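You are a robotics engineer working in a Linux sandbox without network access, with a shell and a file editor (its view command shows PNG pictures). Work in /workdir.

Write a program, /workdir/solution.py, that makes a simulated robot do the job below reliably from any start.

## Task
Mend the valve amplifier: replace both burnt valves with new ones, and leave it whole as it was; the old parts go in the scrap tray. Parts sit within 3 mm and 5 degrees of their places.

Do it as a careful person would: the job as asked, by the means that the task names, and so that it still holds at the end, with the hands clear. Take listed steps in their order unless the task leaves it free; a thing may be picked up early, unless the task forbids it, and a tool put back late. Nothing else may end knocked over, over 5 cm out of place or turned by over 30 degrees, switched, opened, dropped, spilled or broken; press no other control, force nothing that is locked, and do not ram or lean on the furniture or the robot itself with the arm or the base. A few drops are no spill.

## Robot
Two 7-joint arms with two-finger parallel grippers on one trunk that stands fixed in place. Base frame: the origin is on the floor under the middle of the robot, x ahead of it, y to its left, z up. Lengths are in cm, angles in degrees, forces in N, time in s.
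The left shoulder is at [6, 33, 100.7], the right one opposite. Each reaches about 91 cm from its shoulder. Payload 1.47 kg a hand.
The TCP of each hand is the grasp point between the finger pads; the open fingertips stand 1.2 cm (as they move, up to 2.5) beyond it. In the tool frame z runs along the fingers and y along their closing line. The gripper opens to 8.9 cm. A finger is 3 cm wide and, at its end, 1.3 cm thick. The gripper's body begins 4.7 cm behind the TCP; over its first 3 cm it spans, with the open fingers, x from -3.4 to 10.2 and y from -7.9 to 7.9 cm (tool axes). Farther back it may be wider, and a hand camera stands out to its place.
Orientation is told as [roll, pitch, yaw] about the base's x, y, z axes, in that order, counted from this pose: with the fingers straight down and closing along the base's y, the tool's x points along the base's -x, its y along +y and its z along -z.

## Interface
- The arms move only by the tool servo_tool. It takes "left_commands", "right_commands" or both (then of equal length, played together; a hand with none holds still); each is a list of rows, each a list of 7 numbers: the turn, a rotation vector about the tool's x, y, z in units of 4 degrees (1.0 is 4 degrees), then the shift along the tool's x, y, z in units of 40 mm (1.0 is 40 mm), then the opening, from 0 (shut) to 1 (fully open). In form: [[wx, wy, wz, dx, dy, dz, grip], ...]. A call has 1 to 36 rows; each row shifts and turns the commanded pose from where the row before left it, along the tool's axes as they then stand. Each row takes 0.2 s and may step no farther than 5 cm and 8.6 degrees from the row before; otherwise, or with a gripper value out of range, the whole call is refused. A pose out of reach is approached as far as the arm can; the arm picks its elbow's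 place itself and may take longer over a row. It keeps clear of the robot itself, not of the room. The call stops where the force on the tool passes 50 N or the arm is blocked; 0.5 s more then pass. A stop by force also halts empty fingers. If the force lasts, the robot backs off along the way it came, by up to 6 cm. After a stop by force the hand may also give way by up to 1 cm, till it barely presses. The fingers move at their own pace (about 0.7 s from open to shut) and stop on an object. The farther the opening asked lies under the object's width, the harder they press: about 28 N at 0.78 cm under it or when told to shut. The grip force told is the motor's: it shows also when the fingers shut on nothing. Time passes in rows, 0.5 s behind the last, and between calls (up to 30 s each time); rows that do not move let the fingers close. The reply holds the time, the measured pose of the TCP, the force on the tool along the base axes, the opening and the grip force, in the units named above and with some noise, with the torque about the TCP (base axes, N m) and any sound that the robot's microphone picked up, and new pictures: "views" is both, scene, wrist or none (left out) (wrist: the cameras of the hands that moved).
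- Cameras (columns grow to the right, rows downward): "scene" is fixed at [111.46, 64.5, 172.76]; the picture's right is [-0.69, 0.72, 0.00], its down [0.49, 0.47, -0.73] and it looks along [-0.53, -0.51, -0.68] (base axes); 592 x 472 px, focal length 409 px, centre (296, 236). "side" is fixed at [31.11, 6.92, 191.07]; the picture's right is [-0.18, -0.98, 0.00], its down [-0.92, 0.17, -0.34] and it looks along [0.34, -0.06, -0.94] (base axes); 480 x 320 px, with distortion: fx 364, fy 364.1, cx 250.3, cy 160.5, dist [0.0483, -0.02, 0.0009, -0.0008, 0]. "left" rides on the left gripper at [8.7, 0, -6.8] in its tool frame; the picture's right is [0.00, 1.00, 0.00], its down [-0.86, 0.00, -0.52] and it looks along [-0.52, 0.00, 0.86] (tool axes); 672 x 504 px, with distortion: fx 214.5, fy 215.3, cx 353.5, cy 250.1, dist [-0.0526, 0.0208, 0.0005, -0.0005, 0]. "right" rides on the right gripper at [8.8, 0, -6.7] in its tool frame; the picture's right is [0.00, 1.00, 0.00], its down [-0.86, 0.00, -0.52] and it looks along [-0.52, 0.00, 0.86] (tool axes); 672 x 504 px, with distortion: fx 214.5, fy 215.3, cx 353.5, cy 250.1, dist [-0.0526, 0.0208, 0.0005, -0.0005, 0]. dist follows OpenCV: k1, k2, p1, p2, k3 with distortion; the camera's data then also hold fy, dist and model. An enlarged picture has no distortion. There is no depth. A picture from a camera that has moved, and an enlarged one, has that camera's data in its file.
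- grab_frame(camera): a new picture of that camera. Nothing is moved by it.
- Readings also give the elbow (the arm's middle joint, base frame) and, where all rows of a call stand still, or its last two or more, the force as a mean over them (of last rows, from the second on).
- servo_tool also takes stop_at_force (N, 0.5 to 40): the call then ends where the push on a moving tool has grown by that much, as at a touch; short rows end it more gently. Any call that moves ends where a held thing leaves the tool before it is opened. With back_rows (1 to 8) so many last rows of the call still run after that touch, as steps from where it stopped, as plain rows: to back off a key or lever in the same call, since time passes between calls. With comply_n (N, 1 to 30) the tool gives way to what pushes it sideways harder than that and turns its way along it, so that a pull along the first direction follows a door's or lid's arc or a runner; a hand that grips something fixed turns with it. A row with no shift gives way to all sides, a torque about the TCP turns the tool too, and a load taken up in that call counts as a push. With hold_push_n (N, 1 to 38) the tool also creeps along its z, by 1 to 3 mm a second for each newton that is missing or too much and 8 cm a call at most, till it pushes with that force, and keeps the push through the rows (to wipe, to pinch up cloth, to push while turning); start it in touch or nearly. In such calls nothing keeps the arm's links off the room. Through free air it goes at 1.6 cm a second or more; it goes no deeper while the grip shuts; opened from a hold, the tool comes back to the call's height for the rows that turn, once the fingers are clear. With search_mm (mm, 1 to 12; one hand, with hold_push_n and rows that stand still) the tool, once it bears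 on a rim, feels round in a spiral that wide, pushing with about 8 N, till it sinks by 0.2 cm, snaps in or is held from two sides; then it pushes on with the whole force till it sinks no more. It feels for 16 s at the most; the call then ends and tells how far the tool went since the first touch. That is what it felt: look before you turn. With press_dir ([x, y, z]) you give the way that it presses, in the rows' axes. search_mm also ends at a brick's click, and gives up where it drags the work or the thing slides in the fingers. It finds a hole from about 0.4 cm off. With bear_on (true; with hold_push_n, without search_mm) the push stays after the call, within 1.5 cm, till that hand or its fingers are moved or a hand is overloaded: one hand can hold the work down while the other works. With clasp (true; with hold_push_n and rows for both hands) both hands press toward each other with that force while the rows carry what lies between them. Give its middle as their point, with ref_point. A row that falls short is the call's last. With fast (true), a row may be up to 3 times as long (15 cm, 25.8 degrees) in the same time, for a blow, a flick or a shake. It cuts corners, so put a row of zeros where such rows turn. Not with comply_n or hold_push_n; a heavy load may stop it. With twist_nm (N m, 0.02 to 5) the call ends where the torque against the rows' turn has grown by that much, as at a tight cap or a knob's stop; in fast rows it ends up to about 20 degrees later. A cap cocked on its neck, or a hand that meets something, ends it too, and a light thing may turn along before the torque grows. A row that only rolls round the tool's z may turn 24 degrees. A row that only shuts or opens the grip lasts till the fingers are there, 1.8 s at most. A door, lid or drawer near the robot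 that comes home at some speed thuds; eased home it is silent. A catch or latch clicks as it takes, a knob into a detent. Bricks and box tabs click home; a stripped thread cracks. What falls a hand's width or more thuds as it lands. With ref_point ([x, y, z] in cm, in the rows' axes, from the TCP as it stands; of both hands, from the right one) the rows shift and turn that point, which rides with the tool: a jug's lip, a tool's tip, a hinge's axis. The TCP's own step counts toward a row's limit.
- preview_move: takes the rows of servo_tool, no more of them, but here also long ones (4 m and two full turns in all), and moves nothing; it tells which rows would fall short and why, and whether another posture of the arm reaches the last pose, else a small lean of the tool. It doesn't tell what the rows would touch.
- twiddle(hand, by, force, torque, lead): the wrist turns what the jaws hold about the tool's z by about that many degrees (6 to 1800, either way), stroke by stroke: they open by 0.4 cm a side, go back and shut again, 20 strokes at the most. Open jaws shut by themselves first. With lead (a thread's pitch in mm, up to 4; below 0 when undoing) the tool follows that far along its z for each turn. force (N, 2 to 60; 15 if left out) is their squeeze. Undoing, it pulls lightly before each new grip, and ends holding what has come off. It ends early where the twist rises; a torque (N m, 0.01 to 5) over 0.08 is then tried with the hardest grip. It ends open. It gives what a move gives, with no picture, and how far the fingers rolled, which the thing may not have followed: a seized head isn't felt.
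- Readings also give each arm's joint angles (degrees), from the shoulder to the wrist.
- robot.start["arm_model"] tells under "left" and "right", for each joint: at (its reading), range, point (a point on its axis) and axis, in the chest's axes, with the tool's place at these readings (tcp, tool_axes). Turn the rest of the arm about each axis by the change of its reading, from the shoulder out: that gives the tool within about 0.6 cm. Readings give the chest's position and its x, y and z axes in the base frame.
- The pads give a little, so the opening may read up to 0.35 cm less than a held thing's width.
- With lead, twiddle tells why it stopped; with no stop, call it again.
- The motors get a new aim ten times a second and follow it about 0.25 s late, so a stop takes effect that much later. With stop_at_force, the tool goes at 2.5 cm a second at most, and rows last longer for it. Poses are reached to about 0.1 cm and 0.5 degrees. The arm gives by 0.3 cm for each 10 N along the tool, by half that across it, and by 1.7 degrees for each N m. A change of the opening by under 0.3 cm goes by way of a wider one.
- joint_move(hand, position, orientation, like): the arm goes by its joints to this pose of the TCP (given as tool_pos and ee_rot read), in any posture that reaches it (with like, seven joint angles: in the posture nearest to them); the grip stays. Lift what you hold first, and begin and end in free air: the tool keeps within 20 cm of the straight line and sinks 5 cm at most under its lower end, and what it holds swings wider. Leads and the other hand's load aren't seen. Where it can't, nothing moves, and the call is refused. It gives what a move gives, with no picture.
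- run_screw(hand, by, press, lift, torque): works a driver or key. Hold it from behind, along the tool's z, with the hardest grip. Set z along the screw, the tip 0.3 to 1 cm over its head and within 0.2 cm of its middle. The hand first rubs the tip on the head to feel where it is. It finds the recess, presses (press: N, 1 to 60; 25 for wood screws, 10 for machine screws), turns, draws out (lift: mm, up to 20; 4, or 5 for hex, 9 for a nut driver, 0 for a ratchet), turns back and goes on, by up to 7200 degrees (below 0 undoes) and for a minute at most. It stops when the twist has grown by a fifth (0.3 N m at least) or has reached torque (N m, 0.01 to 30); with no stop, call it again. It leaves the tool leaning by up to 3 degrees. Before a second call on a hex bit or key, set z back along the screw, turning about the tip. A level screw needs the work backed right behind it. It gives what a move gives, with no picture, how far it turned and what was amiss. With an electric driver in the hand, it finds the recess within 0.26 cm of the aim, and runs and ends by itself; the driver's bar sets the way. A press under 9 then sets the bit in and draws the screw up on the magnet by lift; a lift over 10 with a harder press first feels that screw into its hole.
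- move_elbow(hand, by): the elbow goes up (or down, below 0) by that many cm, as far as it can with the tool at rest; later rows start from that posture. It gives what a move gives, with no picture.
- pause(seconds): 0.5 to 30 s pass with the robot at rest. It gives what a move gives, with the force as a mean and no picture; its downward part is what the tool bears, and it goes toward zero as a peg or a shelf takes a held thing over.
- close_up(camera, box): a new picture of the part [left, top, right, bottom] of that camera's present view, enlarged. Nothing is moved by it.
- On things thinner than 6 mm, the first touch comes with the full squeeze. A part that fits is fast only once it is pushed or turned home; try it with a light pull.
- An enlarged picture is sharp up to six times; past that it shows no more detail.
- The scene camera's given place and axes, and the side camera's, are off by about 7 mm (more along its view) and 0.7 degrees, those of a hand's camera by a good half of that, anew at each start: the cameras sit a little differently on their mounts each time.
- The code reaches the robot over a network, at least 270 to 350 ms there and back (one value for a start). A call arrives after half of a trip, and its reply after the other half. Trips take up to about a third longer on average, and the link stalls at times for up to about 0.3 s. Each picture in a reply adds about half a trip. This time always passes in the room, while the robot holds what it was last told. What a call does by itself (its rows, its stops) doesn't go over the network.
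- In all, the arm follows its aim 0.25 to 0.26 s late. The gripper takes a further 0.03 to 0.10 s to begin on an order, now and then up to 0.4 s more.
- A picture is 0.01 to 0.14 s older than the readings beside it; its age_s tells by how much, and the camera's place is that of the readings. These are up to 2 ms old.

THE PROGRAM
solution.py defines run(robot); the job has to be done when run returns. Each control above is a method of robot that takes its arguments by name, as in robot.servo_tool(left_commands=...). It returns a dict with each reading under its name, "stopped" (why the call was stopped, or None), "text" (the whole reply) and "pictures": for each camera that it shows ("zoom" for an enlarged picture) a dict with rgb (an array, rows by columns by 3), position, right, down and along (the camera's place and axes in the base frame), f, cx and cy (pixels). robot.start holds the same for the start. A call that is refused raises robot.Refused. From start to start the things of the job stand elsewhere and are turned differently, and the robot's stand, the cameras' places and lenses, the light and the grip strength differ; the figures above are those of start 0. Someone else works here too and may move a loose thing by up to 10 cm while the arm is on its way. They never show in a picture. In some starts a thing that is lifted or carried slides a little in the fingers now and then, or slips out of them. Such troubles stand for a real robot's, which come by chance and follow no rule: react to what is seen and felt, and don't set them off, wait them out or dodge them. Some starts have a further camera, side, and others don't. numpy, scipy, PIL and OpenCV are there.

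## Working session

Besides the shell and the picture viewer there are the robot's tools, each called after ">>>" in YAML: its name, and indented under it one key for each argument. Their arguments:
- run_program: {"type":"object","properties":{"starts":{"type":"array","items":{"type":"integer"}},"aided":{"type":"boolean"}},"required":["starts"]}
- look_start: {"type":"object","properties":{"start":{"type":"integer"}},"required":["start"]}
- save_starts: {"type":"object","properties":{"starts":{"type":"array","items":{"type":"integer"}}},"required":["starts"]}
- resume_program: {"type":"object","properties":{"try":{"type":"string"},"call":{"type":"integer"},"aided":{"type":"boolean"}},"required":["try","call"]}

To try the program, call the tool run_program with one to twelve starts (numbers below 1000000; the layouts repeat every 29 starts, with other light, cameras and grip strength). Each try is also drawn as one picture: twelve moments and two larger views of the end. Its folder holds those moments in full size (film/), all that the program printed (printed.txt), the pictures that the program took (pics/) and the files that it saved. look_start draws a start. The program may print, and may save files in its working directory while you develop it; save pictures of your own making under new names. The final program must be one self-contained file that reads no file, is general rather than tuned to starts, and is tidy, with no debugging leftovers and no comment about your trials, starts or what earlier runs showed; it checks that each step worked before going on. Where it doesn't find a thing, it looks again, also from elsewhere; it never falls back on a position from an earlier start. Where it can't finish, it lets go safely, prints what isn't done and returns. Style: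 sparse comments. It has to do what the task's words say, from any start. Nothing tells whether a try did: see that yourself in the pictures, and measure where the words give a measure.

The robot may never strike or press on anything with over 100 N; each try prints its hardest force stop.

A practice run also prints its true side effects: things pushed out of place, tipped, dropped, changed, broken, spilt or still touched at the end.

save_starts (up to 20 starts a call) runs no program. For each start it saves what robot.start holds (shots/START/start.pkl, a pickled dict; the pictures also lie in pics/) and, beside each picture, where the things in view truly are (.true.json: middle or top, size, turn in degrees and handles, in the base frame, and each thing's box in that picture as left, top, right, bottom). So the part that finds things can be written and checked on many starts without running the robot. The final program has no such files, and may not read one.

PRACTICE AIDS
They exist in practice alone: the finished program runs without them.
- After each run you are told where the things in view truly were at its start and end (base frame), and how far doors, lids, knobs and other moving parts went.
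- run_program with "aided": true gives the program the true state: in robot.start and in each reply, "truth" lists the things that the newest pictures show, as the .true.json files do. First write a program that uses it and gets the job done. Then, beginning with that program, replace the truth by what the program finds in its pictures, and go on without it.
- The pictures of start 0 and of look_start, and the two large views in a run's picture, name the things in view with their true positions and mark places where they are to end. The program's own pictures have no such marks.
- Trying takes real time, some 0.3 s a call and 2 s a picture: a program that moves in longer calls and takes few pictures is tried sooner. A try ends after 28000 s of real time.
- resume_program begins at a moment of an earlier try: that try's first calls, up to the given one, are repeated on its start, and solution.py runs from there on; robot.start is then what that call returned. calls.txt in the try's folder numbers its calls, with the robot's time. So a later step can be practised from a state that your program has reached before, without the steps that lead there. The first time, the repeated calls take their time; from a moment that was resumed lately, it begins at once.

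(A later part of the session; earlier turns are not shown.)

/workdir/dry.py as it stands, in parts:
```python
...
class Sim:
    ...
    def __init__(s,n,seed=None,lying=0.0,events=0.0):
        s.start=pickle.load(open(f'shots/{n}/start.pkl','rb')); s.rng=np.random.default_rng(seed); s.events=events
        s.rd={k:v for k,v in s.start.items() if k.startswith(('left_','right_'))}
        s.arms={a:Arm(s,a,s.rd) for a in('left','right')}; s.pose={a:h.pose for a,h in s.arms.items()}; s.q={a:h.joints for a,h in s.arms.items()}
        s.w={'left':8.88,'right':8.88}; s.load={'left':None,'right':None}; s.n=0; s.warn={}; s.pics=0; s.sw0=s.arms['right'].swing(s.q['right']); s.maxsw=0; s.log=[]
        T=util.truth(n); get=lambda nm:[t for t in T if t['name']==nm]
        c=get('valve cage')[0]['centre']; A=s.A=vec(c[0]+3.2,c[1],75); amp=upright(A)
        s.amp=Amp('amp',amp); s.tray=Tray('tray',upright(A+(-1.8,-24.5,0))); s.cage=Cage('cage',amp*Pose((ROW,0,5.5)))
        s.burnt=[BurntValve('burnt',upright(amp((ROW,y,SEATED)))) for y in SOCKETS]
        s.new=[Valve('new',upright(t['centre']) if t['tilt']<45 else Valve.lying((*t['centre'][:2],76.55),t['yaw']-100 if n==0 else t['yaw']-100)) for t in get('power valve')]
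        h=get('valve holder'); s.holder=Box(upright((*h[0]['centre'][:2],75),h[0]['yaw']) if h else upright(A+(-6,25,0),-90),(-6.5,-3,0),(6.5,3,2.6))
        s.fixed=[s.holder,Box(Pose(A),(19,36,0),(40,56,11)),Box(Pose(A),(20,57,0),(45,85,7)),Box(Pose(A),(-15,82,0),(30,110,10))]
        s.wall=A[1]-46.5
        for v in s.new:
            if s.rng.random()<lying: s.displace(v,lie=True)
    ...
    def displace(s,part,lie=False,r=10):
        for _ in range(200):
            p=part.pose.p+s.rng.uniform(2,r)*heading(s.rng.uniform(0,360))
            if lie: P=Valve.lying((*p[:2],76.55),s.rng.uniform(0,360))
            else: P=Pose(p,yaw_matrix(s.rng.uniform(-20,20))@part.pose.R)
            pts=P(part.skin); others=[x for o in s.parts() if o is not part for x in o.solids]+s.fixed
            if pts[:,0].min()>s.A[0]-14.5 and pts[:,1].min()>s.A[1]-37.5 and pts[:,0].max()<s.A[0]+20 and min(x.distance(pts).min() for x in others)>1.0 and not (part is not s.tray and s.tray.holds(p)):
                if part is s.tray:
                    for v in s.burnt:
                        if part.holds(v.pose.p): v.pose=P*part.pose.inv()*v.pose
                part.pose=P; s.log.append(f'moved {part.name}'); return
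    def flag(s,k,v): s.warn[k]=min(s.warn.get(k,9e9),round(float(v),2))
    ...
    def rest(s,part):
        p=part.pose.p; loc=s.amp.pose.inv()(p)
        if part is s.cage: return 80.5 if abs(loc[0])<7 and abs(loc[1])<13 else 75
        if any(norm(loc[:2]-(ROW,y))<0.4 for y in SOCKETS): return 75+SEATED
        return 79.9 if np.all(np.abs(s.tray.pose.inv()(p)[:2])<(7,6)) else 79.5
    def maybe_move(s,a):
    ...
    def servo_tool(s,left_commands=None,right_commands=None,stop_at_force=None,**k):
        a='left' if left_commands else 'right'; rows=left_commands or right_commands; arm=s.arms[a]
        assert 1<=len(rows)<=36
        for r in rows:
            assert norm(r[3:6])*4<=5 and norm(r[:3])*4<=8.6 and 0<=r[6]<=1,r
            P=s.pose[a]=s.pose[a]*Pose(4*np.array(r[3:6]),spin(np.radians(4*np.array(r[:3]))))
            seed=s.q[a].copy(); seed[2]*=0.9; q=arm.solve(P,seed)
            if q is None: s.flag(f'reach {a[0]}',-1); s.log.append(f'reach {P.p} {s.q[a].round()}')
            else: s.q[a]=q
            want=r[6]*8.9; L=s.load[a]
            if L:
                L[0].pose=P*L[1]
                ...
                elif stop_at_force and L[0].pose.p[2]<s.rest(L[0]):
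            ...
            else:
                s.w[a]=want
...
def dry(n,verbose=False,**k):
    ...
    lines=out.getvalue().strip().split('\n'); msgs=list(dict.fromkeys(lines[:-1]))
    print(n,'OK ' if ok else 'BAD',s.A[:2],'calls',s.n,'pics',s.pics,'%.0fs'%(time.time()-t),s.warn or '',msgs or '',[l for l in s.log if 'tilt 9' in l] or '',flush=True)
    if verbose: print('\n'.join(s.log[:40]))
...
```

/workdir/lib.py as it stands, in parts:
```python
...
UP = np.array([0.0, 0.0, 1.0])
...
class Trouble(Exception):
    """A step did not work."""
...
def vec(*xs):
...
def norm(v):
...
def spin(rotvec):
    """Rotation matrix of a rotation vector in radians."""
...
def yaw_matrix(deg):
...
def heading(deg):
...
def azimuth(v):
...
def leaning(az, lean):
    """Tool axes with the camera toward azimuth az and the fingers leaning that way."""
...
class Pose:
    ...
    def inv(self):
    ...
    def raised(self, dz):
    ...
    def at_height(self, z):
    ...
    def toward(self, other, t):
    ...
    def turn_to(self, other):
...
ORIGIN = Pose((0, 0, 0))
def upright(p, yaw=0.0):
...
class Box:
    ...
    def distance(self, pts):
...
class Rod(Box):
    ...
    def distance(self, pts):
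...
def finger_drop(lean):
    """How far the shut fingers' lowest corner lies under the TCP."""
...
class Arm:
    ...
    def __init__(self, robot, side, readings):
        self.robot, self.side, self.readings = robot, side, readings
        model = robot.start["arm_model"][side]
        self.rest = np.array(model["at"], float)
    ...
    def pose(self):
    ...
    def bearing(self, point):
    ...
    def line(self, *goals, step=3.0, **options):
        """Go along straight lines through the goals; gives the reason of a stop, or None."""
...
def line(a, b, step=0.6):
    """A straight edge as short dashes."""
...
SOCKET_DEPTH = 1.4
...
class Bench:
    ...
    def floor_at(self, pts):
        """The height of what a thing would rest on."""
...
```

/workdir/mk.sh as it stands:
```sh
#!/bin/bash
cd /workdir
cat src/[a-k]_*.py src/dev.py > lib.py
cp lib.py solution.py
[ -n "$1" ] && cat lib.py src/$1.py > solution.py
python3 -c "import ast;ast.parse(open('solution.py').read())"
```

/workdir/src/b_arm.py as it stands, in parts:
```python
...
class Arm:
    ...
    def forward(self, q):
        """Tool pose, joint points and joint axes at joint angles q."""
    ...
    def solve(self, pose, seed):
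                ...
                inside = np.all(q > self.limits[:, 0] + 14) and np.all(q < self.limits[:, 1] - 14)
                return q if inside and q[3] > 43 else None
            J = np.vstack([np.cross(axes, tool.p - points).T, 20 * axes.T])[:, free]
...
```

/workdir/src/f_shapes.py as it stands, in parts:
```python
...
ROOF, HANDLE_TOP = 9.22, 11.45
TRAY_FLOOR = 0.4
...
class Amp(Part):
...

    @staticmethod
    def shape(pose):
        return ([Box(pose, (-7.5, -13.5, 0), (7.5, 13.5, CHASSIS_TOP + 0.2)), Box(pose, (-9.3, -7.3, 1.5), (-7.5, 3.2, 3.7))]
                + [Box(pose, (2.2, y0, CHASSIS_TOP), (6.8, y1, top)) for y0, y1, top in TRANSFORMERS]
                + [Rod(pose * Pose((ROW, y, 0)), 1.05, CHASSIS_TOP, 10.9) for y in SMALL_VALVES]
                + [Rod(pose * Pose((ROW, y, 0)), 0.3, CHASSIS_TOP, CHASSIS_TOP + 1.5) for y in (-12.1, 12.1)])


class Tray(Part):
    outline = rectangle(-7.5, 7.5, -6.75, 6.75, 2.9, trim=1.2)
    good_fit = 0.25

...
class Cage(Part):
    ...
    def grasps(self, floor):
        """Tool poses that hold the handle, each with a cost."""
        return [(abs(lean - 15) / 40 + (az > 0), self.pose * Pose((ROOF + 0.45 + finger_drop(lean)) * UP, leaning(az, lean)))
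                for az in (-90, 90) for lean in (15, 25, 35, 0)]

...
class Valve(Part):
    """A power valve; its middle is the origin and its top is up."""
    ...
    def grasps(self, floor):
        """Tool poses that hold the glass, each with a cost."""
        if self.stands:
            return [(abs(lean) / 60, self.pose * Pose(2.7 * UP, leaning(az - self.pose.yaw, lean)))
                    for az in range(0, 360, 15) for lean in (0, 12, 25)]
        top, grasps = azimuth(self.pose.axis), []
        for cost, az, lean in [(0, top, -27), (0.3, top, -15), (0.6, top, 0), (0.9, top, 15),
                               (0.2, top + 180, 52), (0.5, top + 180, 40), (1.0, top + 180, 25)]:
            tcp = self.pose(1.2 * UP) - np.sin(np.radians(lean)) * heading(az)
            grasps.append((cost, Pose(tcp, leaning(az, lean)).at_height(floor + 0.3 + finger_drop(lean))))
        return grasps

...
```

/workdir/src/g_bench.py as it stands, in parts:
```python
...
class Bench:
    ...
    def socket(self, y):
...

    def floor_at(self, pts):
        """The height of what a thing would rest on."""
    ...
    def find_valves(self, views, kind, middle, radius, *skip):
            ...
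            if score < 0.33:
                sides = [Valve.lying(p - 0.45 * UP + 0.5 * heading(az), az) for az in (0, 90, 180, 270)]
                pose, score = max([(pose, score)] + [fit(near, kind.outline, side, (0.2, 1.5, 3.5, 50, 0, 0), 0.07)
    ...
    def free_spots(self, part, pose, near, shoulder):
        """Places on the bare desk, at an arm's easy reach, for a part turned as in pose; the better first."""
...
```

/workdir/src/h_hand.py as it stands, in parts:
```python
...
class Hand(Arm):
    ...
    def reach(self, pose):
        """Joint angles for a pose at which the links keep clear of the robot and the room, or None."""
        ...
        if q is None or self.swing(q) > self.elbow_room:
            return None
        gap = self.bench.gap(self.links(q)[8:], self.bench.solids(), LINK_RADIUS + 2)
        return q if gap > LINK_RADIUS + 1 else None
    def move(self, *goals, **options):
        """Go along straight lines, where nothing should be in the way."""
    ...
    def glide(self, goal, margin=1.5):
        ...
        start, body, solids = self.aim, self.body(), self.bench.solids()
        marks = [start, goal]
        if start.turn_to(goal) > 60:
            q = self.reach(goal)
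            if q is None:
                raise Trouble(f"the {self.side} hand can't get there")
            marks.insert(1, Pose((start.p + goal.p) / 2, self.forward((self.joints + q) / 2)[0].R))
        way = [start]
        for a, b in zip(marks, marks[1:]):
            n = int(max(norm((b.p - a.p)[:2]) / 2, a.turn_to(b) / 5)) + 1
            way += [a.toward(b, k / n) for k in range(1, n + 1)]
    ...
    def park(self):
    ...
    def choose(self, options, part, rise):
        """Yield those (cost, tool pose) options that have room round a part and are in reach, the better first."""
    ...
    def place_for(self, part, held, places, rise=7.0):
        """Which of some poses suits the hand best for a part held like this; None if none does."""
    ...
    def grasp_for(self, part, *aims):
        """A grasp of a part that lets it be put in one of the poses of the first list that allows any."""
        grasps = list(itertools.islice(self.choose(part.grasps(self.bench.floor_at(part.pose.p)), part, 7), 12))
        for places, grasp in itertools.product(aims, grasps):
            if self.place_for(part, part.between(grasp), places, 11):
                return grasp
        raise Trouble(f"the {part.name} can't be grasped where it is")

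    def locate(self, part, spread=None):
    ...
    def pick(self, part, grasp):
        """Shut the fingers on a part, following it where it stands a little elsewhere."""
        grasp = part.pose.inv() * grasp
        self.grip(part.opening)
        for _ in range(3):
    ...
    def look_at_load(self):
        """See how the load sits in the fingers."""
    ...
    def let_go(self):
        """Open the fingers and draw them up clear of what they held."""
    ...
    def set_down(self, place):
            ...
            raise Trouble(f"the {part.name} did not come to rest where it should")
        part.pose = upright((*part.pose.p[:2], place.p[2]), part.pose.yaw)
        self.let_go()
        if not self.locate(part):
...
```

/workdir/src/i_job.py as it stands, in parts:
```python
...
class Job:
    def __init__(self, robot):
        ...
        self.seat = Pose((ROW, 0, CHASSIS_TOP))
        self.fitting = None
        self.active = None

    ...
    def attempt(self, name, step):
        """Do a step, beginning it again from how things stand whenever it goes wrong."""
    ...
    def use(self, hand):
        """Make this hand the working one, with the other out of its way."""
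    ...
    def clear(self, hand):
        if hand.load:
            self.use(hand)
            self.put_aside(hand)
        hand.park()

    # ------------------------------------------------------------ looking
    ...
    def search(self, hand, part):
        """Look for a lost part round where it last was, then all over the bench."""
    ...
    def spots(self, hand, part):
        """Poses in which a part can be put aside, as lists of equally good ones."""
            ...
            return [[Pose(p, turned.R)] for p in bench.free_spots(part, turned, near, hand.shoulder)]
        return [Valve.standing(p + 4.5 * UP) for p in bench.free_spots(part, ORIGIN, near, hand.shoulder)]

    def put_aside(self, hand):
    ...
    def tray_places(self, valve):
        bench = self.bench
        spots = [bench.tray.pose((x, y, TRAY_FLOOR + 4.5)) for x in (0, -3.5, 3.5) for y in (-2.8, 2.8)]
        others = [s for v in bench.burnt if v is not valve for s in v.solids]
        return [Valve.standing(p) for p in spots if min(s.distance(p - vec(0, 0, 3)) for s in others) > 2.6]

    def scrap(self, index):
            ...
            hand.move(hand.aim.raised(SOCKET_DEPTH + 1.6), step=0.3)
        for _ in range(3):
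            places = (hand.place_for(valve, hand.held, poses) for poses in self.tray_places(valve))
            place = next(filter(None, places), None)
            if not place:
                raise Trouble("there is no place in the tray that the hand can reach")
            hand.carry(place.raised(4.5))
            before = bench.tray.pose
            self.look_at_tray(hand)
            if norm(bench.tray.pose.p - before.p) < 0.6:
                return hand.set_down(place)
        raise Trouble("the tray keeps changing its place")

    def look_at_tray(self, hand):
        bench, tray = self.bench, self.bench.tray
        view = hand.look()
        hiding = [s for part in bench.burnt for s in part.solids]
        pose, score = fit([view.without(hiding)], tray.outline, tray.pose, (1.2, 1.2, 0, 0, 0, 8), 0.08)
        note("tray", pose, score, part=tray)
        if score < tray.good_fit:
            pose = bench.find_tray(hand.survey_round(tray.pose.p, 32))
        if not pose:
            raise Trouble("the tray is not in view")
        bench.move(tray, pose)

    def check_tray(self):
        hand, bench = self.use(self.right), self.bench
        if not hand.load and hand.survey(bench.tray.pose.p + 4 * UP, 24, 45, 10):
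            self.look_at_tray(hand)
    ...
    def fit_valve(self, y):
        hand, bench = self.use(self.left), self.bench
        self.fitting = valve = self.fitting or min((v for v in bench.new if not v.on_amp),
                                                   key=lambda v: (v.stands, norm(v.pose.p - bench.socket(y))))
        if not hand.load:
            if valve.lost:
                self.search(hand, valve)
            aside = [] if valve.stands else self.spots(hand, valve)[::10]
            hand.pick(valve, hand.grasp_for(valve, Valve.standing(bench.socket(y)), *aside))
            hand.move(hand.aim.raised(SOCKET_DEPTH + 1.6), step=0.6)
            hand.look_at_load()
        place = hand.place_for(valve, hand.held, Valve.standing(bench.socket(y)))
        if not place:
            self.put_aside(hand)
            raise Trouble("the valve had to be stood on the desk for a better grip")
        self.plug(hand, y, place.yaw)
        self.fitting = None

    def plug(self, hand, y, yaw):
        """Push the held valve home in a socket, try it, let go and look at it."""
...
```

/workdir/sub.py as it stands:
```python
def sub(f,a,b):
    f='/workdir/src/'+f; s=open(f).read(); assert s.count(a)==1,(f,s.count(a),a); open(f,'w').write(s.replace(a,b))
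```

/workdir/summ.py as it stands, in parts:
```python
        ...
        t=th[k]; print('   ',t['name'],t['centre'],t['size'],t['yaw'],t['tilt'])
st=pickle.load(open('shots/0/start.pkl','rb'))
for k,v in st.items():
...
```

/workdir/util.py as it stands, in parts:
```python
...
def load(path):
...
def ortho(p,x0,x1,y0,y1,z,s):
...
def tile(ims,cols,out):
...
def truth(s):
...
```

```bash
cd /workdir && python3 - <<'E'
from sub import sub
sub('f_shapes.py','''        """Tool poses that hold the handle, each with a cost."""
        return [(abs(lean - 15) / 40 + (az > 0), self.pose * Pose((ROOF + 0.45 + finger_drop(lean)) * UP, leaning(az, lean)))
''','''        """Ways to hold the handle: each is a cost and the tool poses that hold it so."""
        return [(abs(lean - 15) / 40 + (az > 0), [self.pose * Pose((ROOF + 0.45 + finger_drop(lean)) * UP, leaning(az, lean))])
''')
sub('f_shapes.py','''        """Tool poses that hold the glass, each with a cost."""
        if self.stands:
            return [(abs(lean) / 60, self.pose * Pose(2.7 * UP, leaning(az - self.pose.yaw, lean)))
                    for az in range(0, 360, 15) for lean in (0, 12, 25)]
''','''        """Ways to hold the glass: each is a cost and the tool poses that hold it so."""
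        if self.stands:
            return [(lean / 60, [self.pose * Pose(2.7 * UP, leaning(az - self.pose.yaw, lean)) for az in range(0, 360, 15)])
                    for lean in (0, 12, 25)]
''')
sub('f_shapes.py','''grasps.append((cost, Pose(tcp, leaning(az, lean)).at_height(floor + 0.3 + finger_drop(lean))))''','''grasps.append((cost, [Pose(tcp, leaning(az, lean)).at_height(floor + 0.3 + finger_drop(lean))]))''')
sub('h_hand.py','''        grasps = list(itertools.islice(self.choose(part.grasps(self.bench.floor_at(part.pose.p)), part, 7), 12))
        for places, grasp in itertools.product(aims, grasps):''','''        ways = [(cost, next(self.choose([(0, tool) for tool in tools], part, 7), None))
                for cost, tools in part.grasps(self.bench.floor_at(part.pose.p))]
        grasps = self.choose([(cost, tool) for cost, tool in ways if tool], part, 7)
        for places, grasp in itertools.product(aims, grasps):''')
E
./mk.sh; python3 dry.py '(1,22,27,28)' 'verbose=True'; grep -A12 -e '--- 27' summ.txt
```

```text
1 OK  [ 59.8 -12. ] calls 131 pics 50 10s   
grasp cage tilt 0 az 270 lean 15
grasp burnt tilt 0 az 60 lean 0
grasp burnt tilt 0 az 60 lean 0
grasp new tilt 0 az -15 lean 12
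grasp new tilt 0 az -30 lean 12
grasp cage tilt 0 az 270 lean 15
22 OK  [64.8 -7. ] calls 132 pics 50 10s   
grasp cage tilt 0 az 270 lean 15
grasp burnt tilt 0 az 60 lean 0
grasp burnt tilt 0 az 60 lean 0
grasp new tilt 0 az -15 lean 12
grasp new tilt 0 az -0 lean 12
grasp cage tilt 0 az 270 lean 15
27 BAD [64.8 -2. ] calls 83 pics 28 9s  ["fitting new valve 1: the new valve can't be grasped where it is"] 
grasp cage tilt 0 az 270 lean 15
grasp burnt tilt 0 az 60 lean 0
grasp burnt tilt 0 az 60 lean 0
28 OK  [ 54.8 -12. ] calls 132 pics 50 14s {'other hand': 3.16}  
grasp cage tilt 0 az 270 lean 15
grasp burnt tilt 0 az 60 lean 0
grasp burnt tilt 0 az 60 lean 0
grasp new tilt 0 az -30 lean 12
grasp new tilt 0 az -15 lean 0
grasp cage tilt 0 az 270 lean 15
--- 27 ['scene', 'right', 'left', 'side'] [40.68, 22.06, 106.33] [35.59, -16.31, 110.31] [-0.01, -0.01, 100.71]
    burnt valve [61.6, -9.5, 83.9] [3.2, 3.2, 9.0] -90.0 0
    burnt valve [61.6, -4.0, 83.9] [3.2, 3.2, 9.0] -90.0 0
    power valve [52.9, 31.9, 79.5] [3.2, 3.2, 9.0] 117.0 0
    power valve [57.2, 15.1, 76.6] [3.2, 3.2, 9.0] 94.0 92
    small valve [61.6, 1.4, 83.0] [2.1, 2.0, 5.7] -90.0 0
    small valve [61.6, 6.1, 83.0] [2.1, 2.0, 5.7] -90.0 0
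    valve amplifier [64.8, -2.0, 80.8] [27.0, 15.0, 11.7] -90.0 0
    valve cage [61.6, -2.0, 86.2] [26.4, 6.8, 11.5] -90.0 0
    valve holder [66.1, 22.5, 76.3] [13.0, 6.0, 2.6] -88.0 0
--- 28 ['scene', 'right', 'left', 'side'] [38.68, 6.04, 111.28] [42.11, -25.44, 113.46] [0.0, -0.01, 100.69]
    burnt valve [51.6, -19.5, 83.9] [3.2, 3.2, 9.0] -90.0 0
    burnt valve [51.6, -14.0, 83.9] [3.2, 3.2, 9.0] -90.0 0
```

```bash
cd /workdir && python3 - <<'E'
import util,numpy as np,pickle,cv2
ims=[]
for n in (0,24,27):
    st=pickle.load(open(f'shots/{n}/start.pkl','rb'))
    T=util.truth(n); v=[t for t in T if t['name']=='power valve' and t['tilt']>45][0]; print(n,v)
    for c in ('side','left'):
        if c in st['pictures']:
            p=st['pictures'][c]; p={k:(np.array(x) if isinstance(x,list) else x) for k,x in p.items()}
            x,y=v['centre'][:2]
            ims.append(util.ortho(p,x-15,x+15,y-15,y+15,76.6,14))
        else: ims.append(np.zeros((420,420,3),np.uint8))
util.tile(ims[::2]+ims[1::2],3,'v/m1.png')
E
```

```text
0 {'name': 'power valve', 'centre': [65.0, 18.0, 76.6], 'size': [3.2, 3.2, 9.0], 'yaw': 95.0, 'tilt': 92, 'foot_top_z': [74.5, 78.6], 'box': [171, 289, 196, 318]}
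24 {'name': 'power valve', 'centre': [48.9, 40.9, 76.6], 'size': [3.2, 3.2, 9.0], 'yaw': -11.0, 'tilt': 92, 'foot_top_z': [74.2, 79.0], 'box': [454, 206, 504, 228]}
27 {'name': 'power valve', 'centre': [57.2, 15.1, 76.6], 'size': [3.2, 3.2, 9.0], 'yaw': 94.0, 'tilt': 92, 'foot_top_z': [74.5, 78.6], 'box': [307, 244, 331, 283]}
```

View /workdir/v/m1.png

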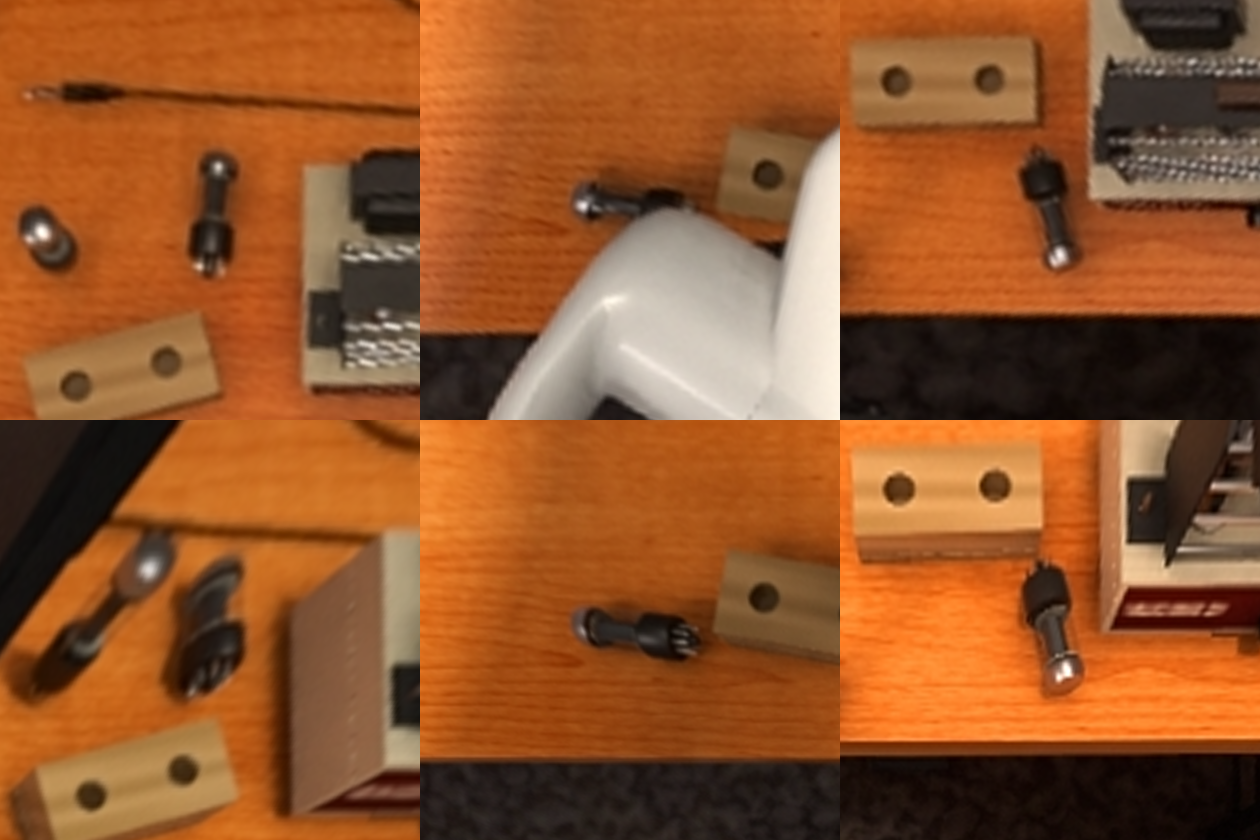

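```bash
cd /workdir && python3 - <<'E'
from sub import sub
import pickle
st=pickle.load(open('shots/0/start.pkl','rb')); print(st['arm_model']['left']['range'])
sub('f_shapes.py','''        for cost, az, lean in [(0, top, -27), (0.3, top, -15), (0.6, top, 0), (0.9, top, 15),
                               (0.2, top + 180, 52), (0.5, top + 180, 40), (1.0, top + 180, 25)]:
            tcp = self.pose(1.2 * UP) - np.sin(np.radians(lean)) * heading(az)
            grasps.append((cost, [Pose(tcp, leaning(az, lean)).at_height(floor + 0.3 + finger_drop(lean))]))
''','''        ways = [(0, top, -27), (0.3, top, -15), (0.6, top, 0), (0.9, top, 15), (1.2, top, 35),
                (0.2, top + 180, 52), (0.5, top + 180, 40), (1.0, top + 180, 25), (1.2, top + 180, 0)]
        for (cost, az, lean), (extra, along) in itertools.product(ways, ((0, 1.2), (0.25, 2.6))):
            tcp = self.pose(along * UP) - np.sin(np.radians(lean)) * heading(az)
            grasps.append((cost + extra, [Pose(tcp, leaning(az, lean)).at_height(floor + 0.3 + finger_drop(lean))]))
''')
sub('f_shapes.py','''    @staticmethod
    def lying(p, az):
        """The pose of a valve on its side with its top toward az."""
        return Pose(p, yaw_matrix(az) @ spin((0, np.radians(92), 0)))

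    @staticmethod
    def standing(p):
        return [upright(p, yaw) for yaw in range(0, 360, 15)]
''','''    @staticmethod
    def lying(spot, az):
        """Poses on its side on a spot of a floor, with the top toward az and either side up."""
        tipped = Pose(spot + 1.55 * UP, yaw_matrix(az) @ spin((0, np.radians(92), 0)))
        return [tipped, tipped * upright(ORIGIN.p, 180)]

    @staticmethod
    def standing(spot):
        """Poses on its pins on a spot of a floor."""
        return [upright(spot + 4.5 * UP, yaw) for yaw in range(0, 360, 15)]
''')
sub('g_bench.py','''sides = [Valve.lying(p - 0.45 * UP + 0.5 * heading(az), az) for az in (0, 90, 180, 270)]''','''sides = [Valve.lying(p - 2 * UP + 0.5 * heading(az), az)[0] for az in (0, 90, 180, 270)]''')
sub('i_job.py','''        return [Valve.standing(p + 4.5 * UP) for p in bench.free_spots(part, ORIGIN, near, hand.shoulder)]''',
'''        free = bench.free_spots(part, ORIGIN, near, hand.shoulder)[::6]
        roomy = bench.free_spots(part, Valve.lying(near, 180)[0], near, hand.shoulder)[::20]
        return ([Valve.standing(p) for p in free]
                + [Valve.lying(p, hand.bearing(p) + turn) for p in roomy for turn in (135, 225)])''')
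sub('i_job.py','''        spots = [bench.tray.pose((x, y, TRAY_FLOOR + 4.5)) for x in (0, -3.5, 3.5) for y in (-2.8, 2.8)]
        others = [s for v in bench.burnt if v is not valve for s in v.solids]
        return [Valve.standing(p) for p in spots if min(s.distance(p - vec(0, 0, 3)) for s in others) > 2.6]''',
'''        tray = bench.tray.pose
        places = [Valve.standing(tray((x * k, 2.8 * k, TRAY_FLOOR))) for x in (2.8, -2.8, 0) for k in (-1, 1)]
        places += [Valve.lying(tray(side * heading(az + 90) + TRAY_FLOOR * UP), tray.yaw + az)
                   for side in (2.4, -2.4, 0) for az in (0, 90, 180, 270)]
        others = [s for v in bench.burnt if v is not valve for s in v.solids]
        return [poses for poses in places if min(s.distance(poses[0](valve.skin)).min() for s in others) > 1]''')
sub('i_job.py','''self.spots(hand, valve)[::10]
            hand.pick(valve, hand.grasp_for(valve, Valve.standing(bench.socket(y)), *aside))''','''self.spots(hand, valve)
            hand.pick(valve, hand.grasp_for(valve, bench.seated(y), *aside))''')
sub('i_job.py','''hand.place_for(valve, hand.held, Valve.standing(bench.socket(y)))''','''hand.place_for(valve, hand.held, bench.seated(y))''')
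sub('i_job.py','''raise Trouble("the valve had to be stood on the desk for a better grip")''','''raise Trouble("the valve had to be put on the desk for a better grip")''')
sub('g_bench.py','''    def floor_at(self, pts):''','''    def seated(self, y):
        """Poses of a valve in a socket."""
        return Valve.standing(self.socket(y) - 4.5 * UP)

    def floor_at(self, pts):''')
sub('h_hand.py','''        part.pose = upright((*part.pose.p[:2], place.p[2]), part.pose.yaw)
''','''        part.pose = Pose((*part.pose.p[:2], place.p[2]), place.R)
''')
sub('i_job.py','''        if hand.load:
            self.use(hand)
            self.put_aside(hand)
        hand.park()
''','''        if hand.load and not self.attempt(f"putting down the {hand.load.name}", partial(self.put_down, hand)):
            hand.line(hand.aim.at_height(self.bench.desk), step=0.4, stop_at_force=4)
            hand.let_go()
        hand.park()

    def put_down(self, hand):
        if hand.load:
            self.put_aside(self.use(hand))
''')
s=open('dry.py').read()
s=s.replace("Valve.lying((*t['centre'][:2],76.55),t['yaw']-100 if n==0 else t['yaw']-100)","Valve.lying(vec(*t['centre'][:2],75),{0:-5,24:85,27:190}[n%29])[0]")
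s=s.replace("Valve.lying((*p[:2],76.55),s.rng.uniform(0,360))","Valve.lying(vec(*p[:2],75),s.rng.uniform(0,360))[0]")
s=s.replace("""        return 79.9 if np.all(np.abs(s.tray.pose.inv()(p)[:2])<(7,6)) else 79.5""","""        return (79.5 if part.stands else 76.55)+0.4*np.all(np.abs(s.tray.pose.inv()(p)[:2])<(7,6))""")
s=s.replace("s.log.append(f'moved {part.name}')","s.log.append(f'moved {part.name} {(P.p-s.A)[:2]} az {azimuth(P.axis):.0f}')")
s=s.replace("[l for l in s.log if 'tilt 9' in l] or ''","[l for l in s.log if 'tilt 9' in l or 'moved' in l] if not ok else ''")
open('dry.py','w').write(s)
E
./mk.sh; python3 dry.py '(0,24,27)' 'verbose=True' | grep -v -e cage -e burnt; (python3 dry.py 'range(0,15)' 'lying=1' > /tmp/d1.txt 2>&1 &  python3 dry.py 'range(15,29)' 'lying=1' > /tmp/d2.txt 2>&1; wait); cat /tmp/d1.txt /tmp/d2.txt
```

```text
[[-175.0, 175.0], [-116.0, 118.0], [-175.0, 175.0], [-3.0, 181.0], [-175.0, 175.0], [-95.0, 178.0], [-175.0, 175.0]]
0 OK  [59.8 -2. ] calls 132 pics 50 10s   
grasp new tilt 92 az -5 lean 15
grasp new tilt 0 az -0 lean 0
24 OK  [54.8 -2. ] calls 131 pics 50 12s   
grasp new tilt 92 az 85 lean 27
grasp new tilt 0 az -15 lean 0
27 OK  [64.8 -2. ] calls 131 pics 50 12s {'reach l': -1.0}  
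grasp new tilt 92 az 190 lean 27
reach [58.63 -2.84 94.73] [  40.   17.    0.  110.  118.   -1. -152.]
reach [58.82 -3.56 94.01] [  40.   17.    0.  110.  118.   -1. -152.]
reach [59.   -4.29 93.3 ] [  40.   17.    0.  110.  118.   -1. -152.]
reach [59.09 -4.65 91.8 ] [  40.   17.    0.  110.  118.   -1. -152.]
reach [59.19 -5.01 90.29] [  40.   17.    0.  110.  118.   -1. -152.]
reach [59.37 -5.74 90.29] [  40.   17.    0.  110.  118.   -1. -152.]
reach [59.56 -6.46 90.29] [  40.   17.    0.  110.  118.   -1. -152.]
reach [59.74 -7.19 90.29] [  40.   17.    0.  110.  118.   -1. -152.]
reach [59.93 -7.91 90.29] [  40.   17.    0.  110.  118.   -1. -152.]
reach [60.11 -8.64 90.29] [  40.   17.    0.  110.  118.   -1. -152.]
reach [60.11 -8.64 89.09] [  40.   17.    0.  110.  118.   -1. -152.]
reach [60.11 -8.64 88.89] [  40.   17.    0.  110.  118.   -1. -152.]
reach [60.11 -8.64 88.69] [  40.   17.    0.  110.  118.   -1. -152.]
reach [60.11 -8.64 88.49] [  40.   17.    0.  110.  118.   -1. -152.]
reach [60.11 -8.64 88.29] [  40.   17.    0.  110.  118.   -1. -152.]
reach [60.11 -8.64 88.09] [  40.   17.    0.  110.  118.   -1. -152.]
reach [60.11 -8.64 87.89] [  40.   17.    0.  110.  118.   -1. -152.]
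reach [60.11 -8.64 87.69] [  40.   17.    0.  110.  118.   -1. -152.]
reach [60.11 -8.64 87.49] [  40.   17.    0.  110.  118.   -1. -152.]
reach [60.11 -8.64 87.29] [  40.   17.    0.  110.  118.   -1. -152.]
reach [60.11 -8.64 87.09] [  40.   17.    0.  110.  118.   -1. -152.]
reach [60.11 -8.64 86.89] [  40.   17.    0.  110.  118.   -1. -152.]
reach [60.11 -8.64 86.69] [  40.   17.    0.  110.  118.   -1. -152.]
reach [60.11 -8.64 86.89] [  40.   17.    0.  110.  118.   -1. -152.]
reach [60.11 -8.64 86.89] [  40.   17.    0.  110.  118.   -1. -152.]
reach [60.11 -8.64 86.89] [  40.   17.    0.  110.  118.   -1. -152.]
reach [60.11 -8.64 86.89] [  40.   17.    0.  110.  118.   -1. -152.]
reach [60.11 -8.64 88.27] [  40.   17.    0.  110.  118.   -1. -152.]
reach [60.11 -8.64 89.64] [  40.   17.    0.  110.  118.   -1. -152.]
grasp new tilt 0 az -0 lean 0
0 OK  [59.8 -2. ] calls 146 pics 55 21s {'other hand': 3.86} ['fitting new valve 1: the valve had to be put on the desk for a better grip'] 
1 OK  [ 59.8 -12. ] calls 130 pics 50 14s   
2 OK  [59.8 -7. ] calls 131 pics 50 13s   
3 OK  [44.8 -7. ] calls 146 pics 55 19s {'reach l': -1.0, 'other hand': 2.67} ['fitting new valve 1: the valve had to be put on the desk for a better grip'] 
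4 BAD [59.8 -2. ] calls 84 pics 28 8s  ["fitting new valve 1: the new valve can't be grasped where it is"] ['moved new [-11.14   6.99] az -110', 'moved new [ 9.64 39.32] az 103']
5 BAD [54.8 -2. ] calls 84 pics 28 9s  ["fitting new valve 1: the new valve can't be grasped where it is"] ['moved new [-11.29   6.67] az -103', 'moved new [ 2.08 26.36] az 121']
6 OK  [49.8 -7. ] calls 147 pics 55 16s  ['fitting new valve 1: the valve had to be put on the desk for a better grip'] 
7 OK  [44.8 -2. ] calls 132 pics 50 15s {'reach l': -1.0}  
8 BAD [54.8 -2. ] calls 83 pics 28 10s  ["fitting new valve 1: the new valve can't be grasped where it is"] ['moved new [-10.28  21.82] az 119', 'moved new [10.07 26.46] az -16']
9 BAD [49.8 -7. ] calls 84 pics 28 9s  ["fitting new valve 1: the new valve can't be grasped where it is"] ['moved new [-5.68 37.49] az 81', 'moved new [-10.5  38.8] az -96']
10 BAD [54.8 -2. ] calls 83 pics 28 8s  ["fitting new valve 1: the new valve can't be grasped where it is"] ['moved new [-8.09 37.4 ] az -112', 'moved new [-12.36  -2.77] az 90']
11 BAD [59.8 -2. ] calls 100 pics 35 12s  ["fitting new valve 2: the new valve can't be grasped where it is"] ['moved new [-7.8  32.32] az 175', 'moved new [ 3.96 28.11] az 141', 'grasp new tilt 92 az 141 lean 27']
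12 BAD [49.8 -7. ] calls 84 pics 28 8s  ["fitting new valve 1: the new valve can't be grasped where it is"] ['moved new [-12.2  21.7] az -91', 'moved new [-4.78 43.08] az 146']
13 BAD [64.8 -2. ] calls 100 pics 35 11s  ["fitting new valve 2: the new valve can't be grasped where it is"] ['moved new [-5.33 33.74] az -139', 'moved new [12.44 16.11] az 103', 'grasp new tilt 92 az 103 lean 27']
14 BAD [54.8 -7. ] calls 83 pics 28 8s  ["fitting new valve 1: the new valve can't be grasped where it is"] ['moved new [-11.7  -10.42] az -72', 'moved new [-11.91  27.19] az -93']
15 BAD [54.8 -2. ] calls 83 pics 28 9s  ["fitting new valve 1: the new valve can't be grasped where it is"] ['moved new [-9.61 16.84] az -160', 'moved new [ 2.55 19.02] az 140']
16 OK  [54.8 -2. ] calls 132 pics 50 17s   
17 BAD [49.8 -2. ] calls 83 pics 28 10s  ["fitting new valve 1: the new valve can't be grasped where it is"] ['moved new [-10.86  28.41] az 72', 'moved new [-7.71 37.53] az 4']
18 OK  [49.8 -7. ] calls 131 pics 50 18s   
19 BAD [49.8 -2. ] calls 83 pics 28 9s {'wall': 0.9} ["fitting new valve 1: the new valve can't be grasped where it is"] ['moved new [-7.67 17.26] az 23', 'moved new [10.67 31.36] az -143']
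20 BAD [64.8 -2. ] calls 85 pics 28 9s  ["fitting new valve 1: the new valve can't be grasped where it is"] ['moved new [-10.72   8.84] az 93', 'moved new [ 7.02 41.75] az -79']
21 BAD [59.8 -2. ] calls 84 pics 28 9s  ["fitting new valve 1: the new valve can't be grasped where it is"] ['moved new [-11.4    5.49] az -108', 'moved new [ 1.35 20.22] az -130']
22 OK  [64.8 -7. ] calls 147 pics 55 15s  ['fitting new valve 1: the valve had to be put on the desk for a better grip'] 
23 BAD [39.8 -7. ] calls 83 pics 28 8s  ["fitting new valve 1: the new valve can't be grasped where it is"] ['moved new [-12.81   4.89] az -89', 'moved new [-3.56 45.31] az -117']
24 BAD [54.8 -2. ] calls 84 pics 28 11s  ["fitting new valve 1: the new valve can't be grasped where it is"] ['moved new [-7.05 44.92] az 136', 'moved new [10.09 23.96] az -102']
25 OK  [49.8 -7. ] calls 131 pics 50 13s   
26 OK  [54.8 -2. ] calls 132 pics 50 14s   
27 OK  [64.8 -2. ] calls 132 pics 50 10s   
28 OK  [ 54.8 -12. ] calls 132 pics 50 11s   
```

```bash
cd /workdir && python3 - <<'E'
from sub import sub
sub('b_arm.py','''return q if inside and q[3] > 43 else None''','''return q if inside and q[3] > 43 and q[5] > self.LEAST_BEND else None''')
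sub('b_arm.py','''self.LEAST_BEND''','''20''')
sub('h_hand.py','''        marks = [start, goal]
        if start.turn_to(goal) > 60:
            q = self.reach(goal)
            if q is None:
                raise Trouble(f"the {self.side} hand can't get there")
            marks.insert(1, Pose((start.p + goal.p) / 2, self.forward((self.joints + q) / 2)[0].R))
''','''        q = self.reach(goal)
        if q is None and start.turn_to(goal) > 30:
            raise Trouble(f"the {self.side} hand can't get there")
        change = np.zeros(7) if q is None else q - self.joints
        shares = np.linspace(0, 1, int(np.abs(change[4:]).max() / 50) + 2)[1:-1]
        marks = [start] + [Pose(start.toward(goal, t).p, self.forward(self.joints + t * change)[0].R) for t in shares] + [goal]
''')
sub('i_job.py','''        self.fitting = valve = self.fitting or min((v for v in bench.new if not v.on_amp),
                                                   key=lambda v: (v.stands, norm(v.pose.p - bench.socket(y))))
        if not hand.load:
            if valve.lost:
                self.search(hand, valve)
            aside = [] if valve.stands else self.spots(hand, valve)
            hand.pick(valve, hand.grasp_for(valve, bench.seated(y), *aside))
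            hand.move(hand.aim.raised(SOCKET_DEPTH + 1.6), step=0.6)
            hand.look_at_load()
        place = hand.place_for(valve, hand.held, bench.seated(y))
        if not place:
            self.put_aside(hand)
            raise Trouble("the valve had to be put on the desk for a better grip")
        self.plug(hand, y, place.yaw)
        self.fitting = None
''','''        for _ in range(3):
            if not hand.load:
                self.take_new_valve(hand, y)
            place = hand.place_for(hand.load, hand.held, bench.seated(y))
            if place:
                return self.plug(hand, y, place.yaw)
            self.put_aside(hand)
        raise Trouble("no grip was found that lets the valve into its socket")

    def take_new_valve(self, hand, y):
        """Pick up the valve that is the easier to bring to a socket."""
        bench = self.bench
        loose = sorted((v for v in bench.new if not v.on_amp), key=lambda v: norm(v.pose.p - bench.socket(y)))
        for valve in loose:
            if valve.lost:
                self.search(hand, valve)
        if norm(loose[0].pose.p - bench.socket(y)) < 3:
            loose = loose[:1]
        for detour, valve in itertools.product((False, True), loose):
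            grasp = hand.grasp_for(valve, *(self.spots(hand, valve) if detour else [bench.seated(y)]))
            if grasp:
                hand.pick(valve, grasp)
                hand.move(hand.aim.raised(SOCKET_DEPTH + 1.6), step=0.6)
                hand.look_at_load()
                return
        raise Trouble("no new valve can be grasped where it is")
''')
sub('i_job.py','''        self.fitting = None
        self.active = None''','''        self.active = None''')
sub('h_hand.py','''of the first list that allows any."""''','''of the first list that allows any; or None."""''')
sub('h_hand.py','''        raise Trouble(f"the {part.name} can't be grasped where it is")
''','''        return None
''')
sub('h_hand.py','''        grasp = part.pose.inv() * grasp
''','''        if grasp is None:
            raise Trouble(f"the {part.name} can't be grasped where it is")
        grasp = part.pose.inv() * grasp
''')
E
sed -i 's/seed\[2\]\*=0.9; q=arm.solve(P,seed)/seed[2]*=0.9; q=arm.solve(P,seed)/' dry.py
./mk.sh; python3 dry.py '(0,24,27)' 'verbose=True' | grep -v -e cage -e burnt
```

```text
0 OK  [59.8 -2. ] calls 132 pics 50 16s   
grasp new tilt 92 az -5 lean 15
grasp new tilt 0 az -0 lean 0
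24 OK  [54.8 -2. ] calls 131 pics 50 14s   
grasp new tilt 0 az -15 lean 0
grasp new tilt 92 az 85 lean 27
27 OK  [64.8 -2. ] calls 132 pics 50 19s {'reach l': -1.0}  
grasp new tilt 92 az 10 lean 52
reach [ 60.5 -10.6  96.7] [ 51.  56.   0.  44. -40.  86. -79.]
grasp new tilt 0 az -0 lean 0
```

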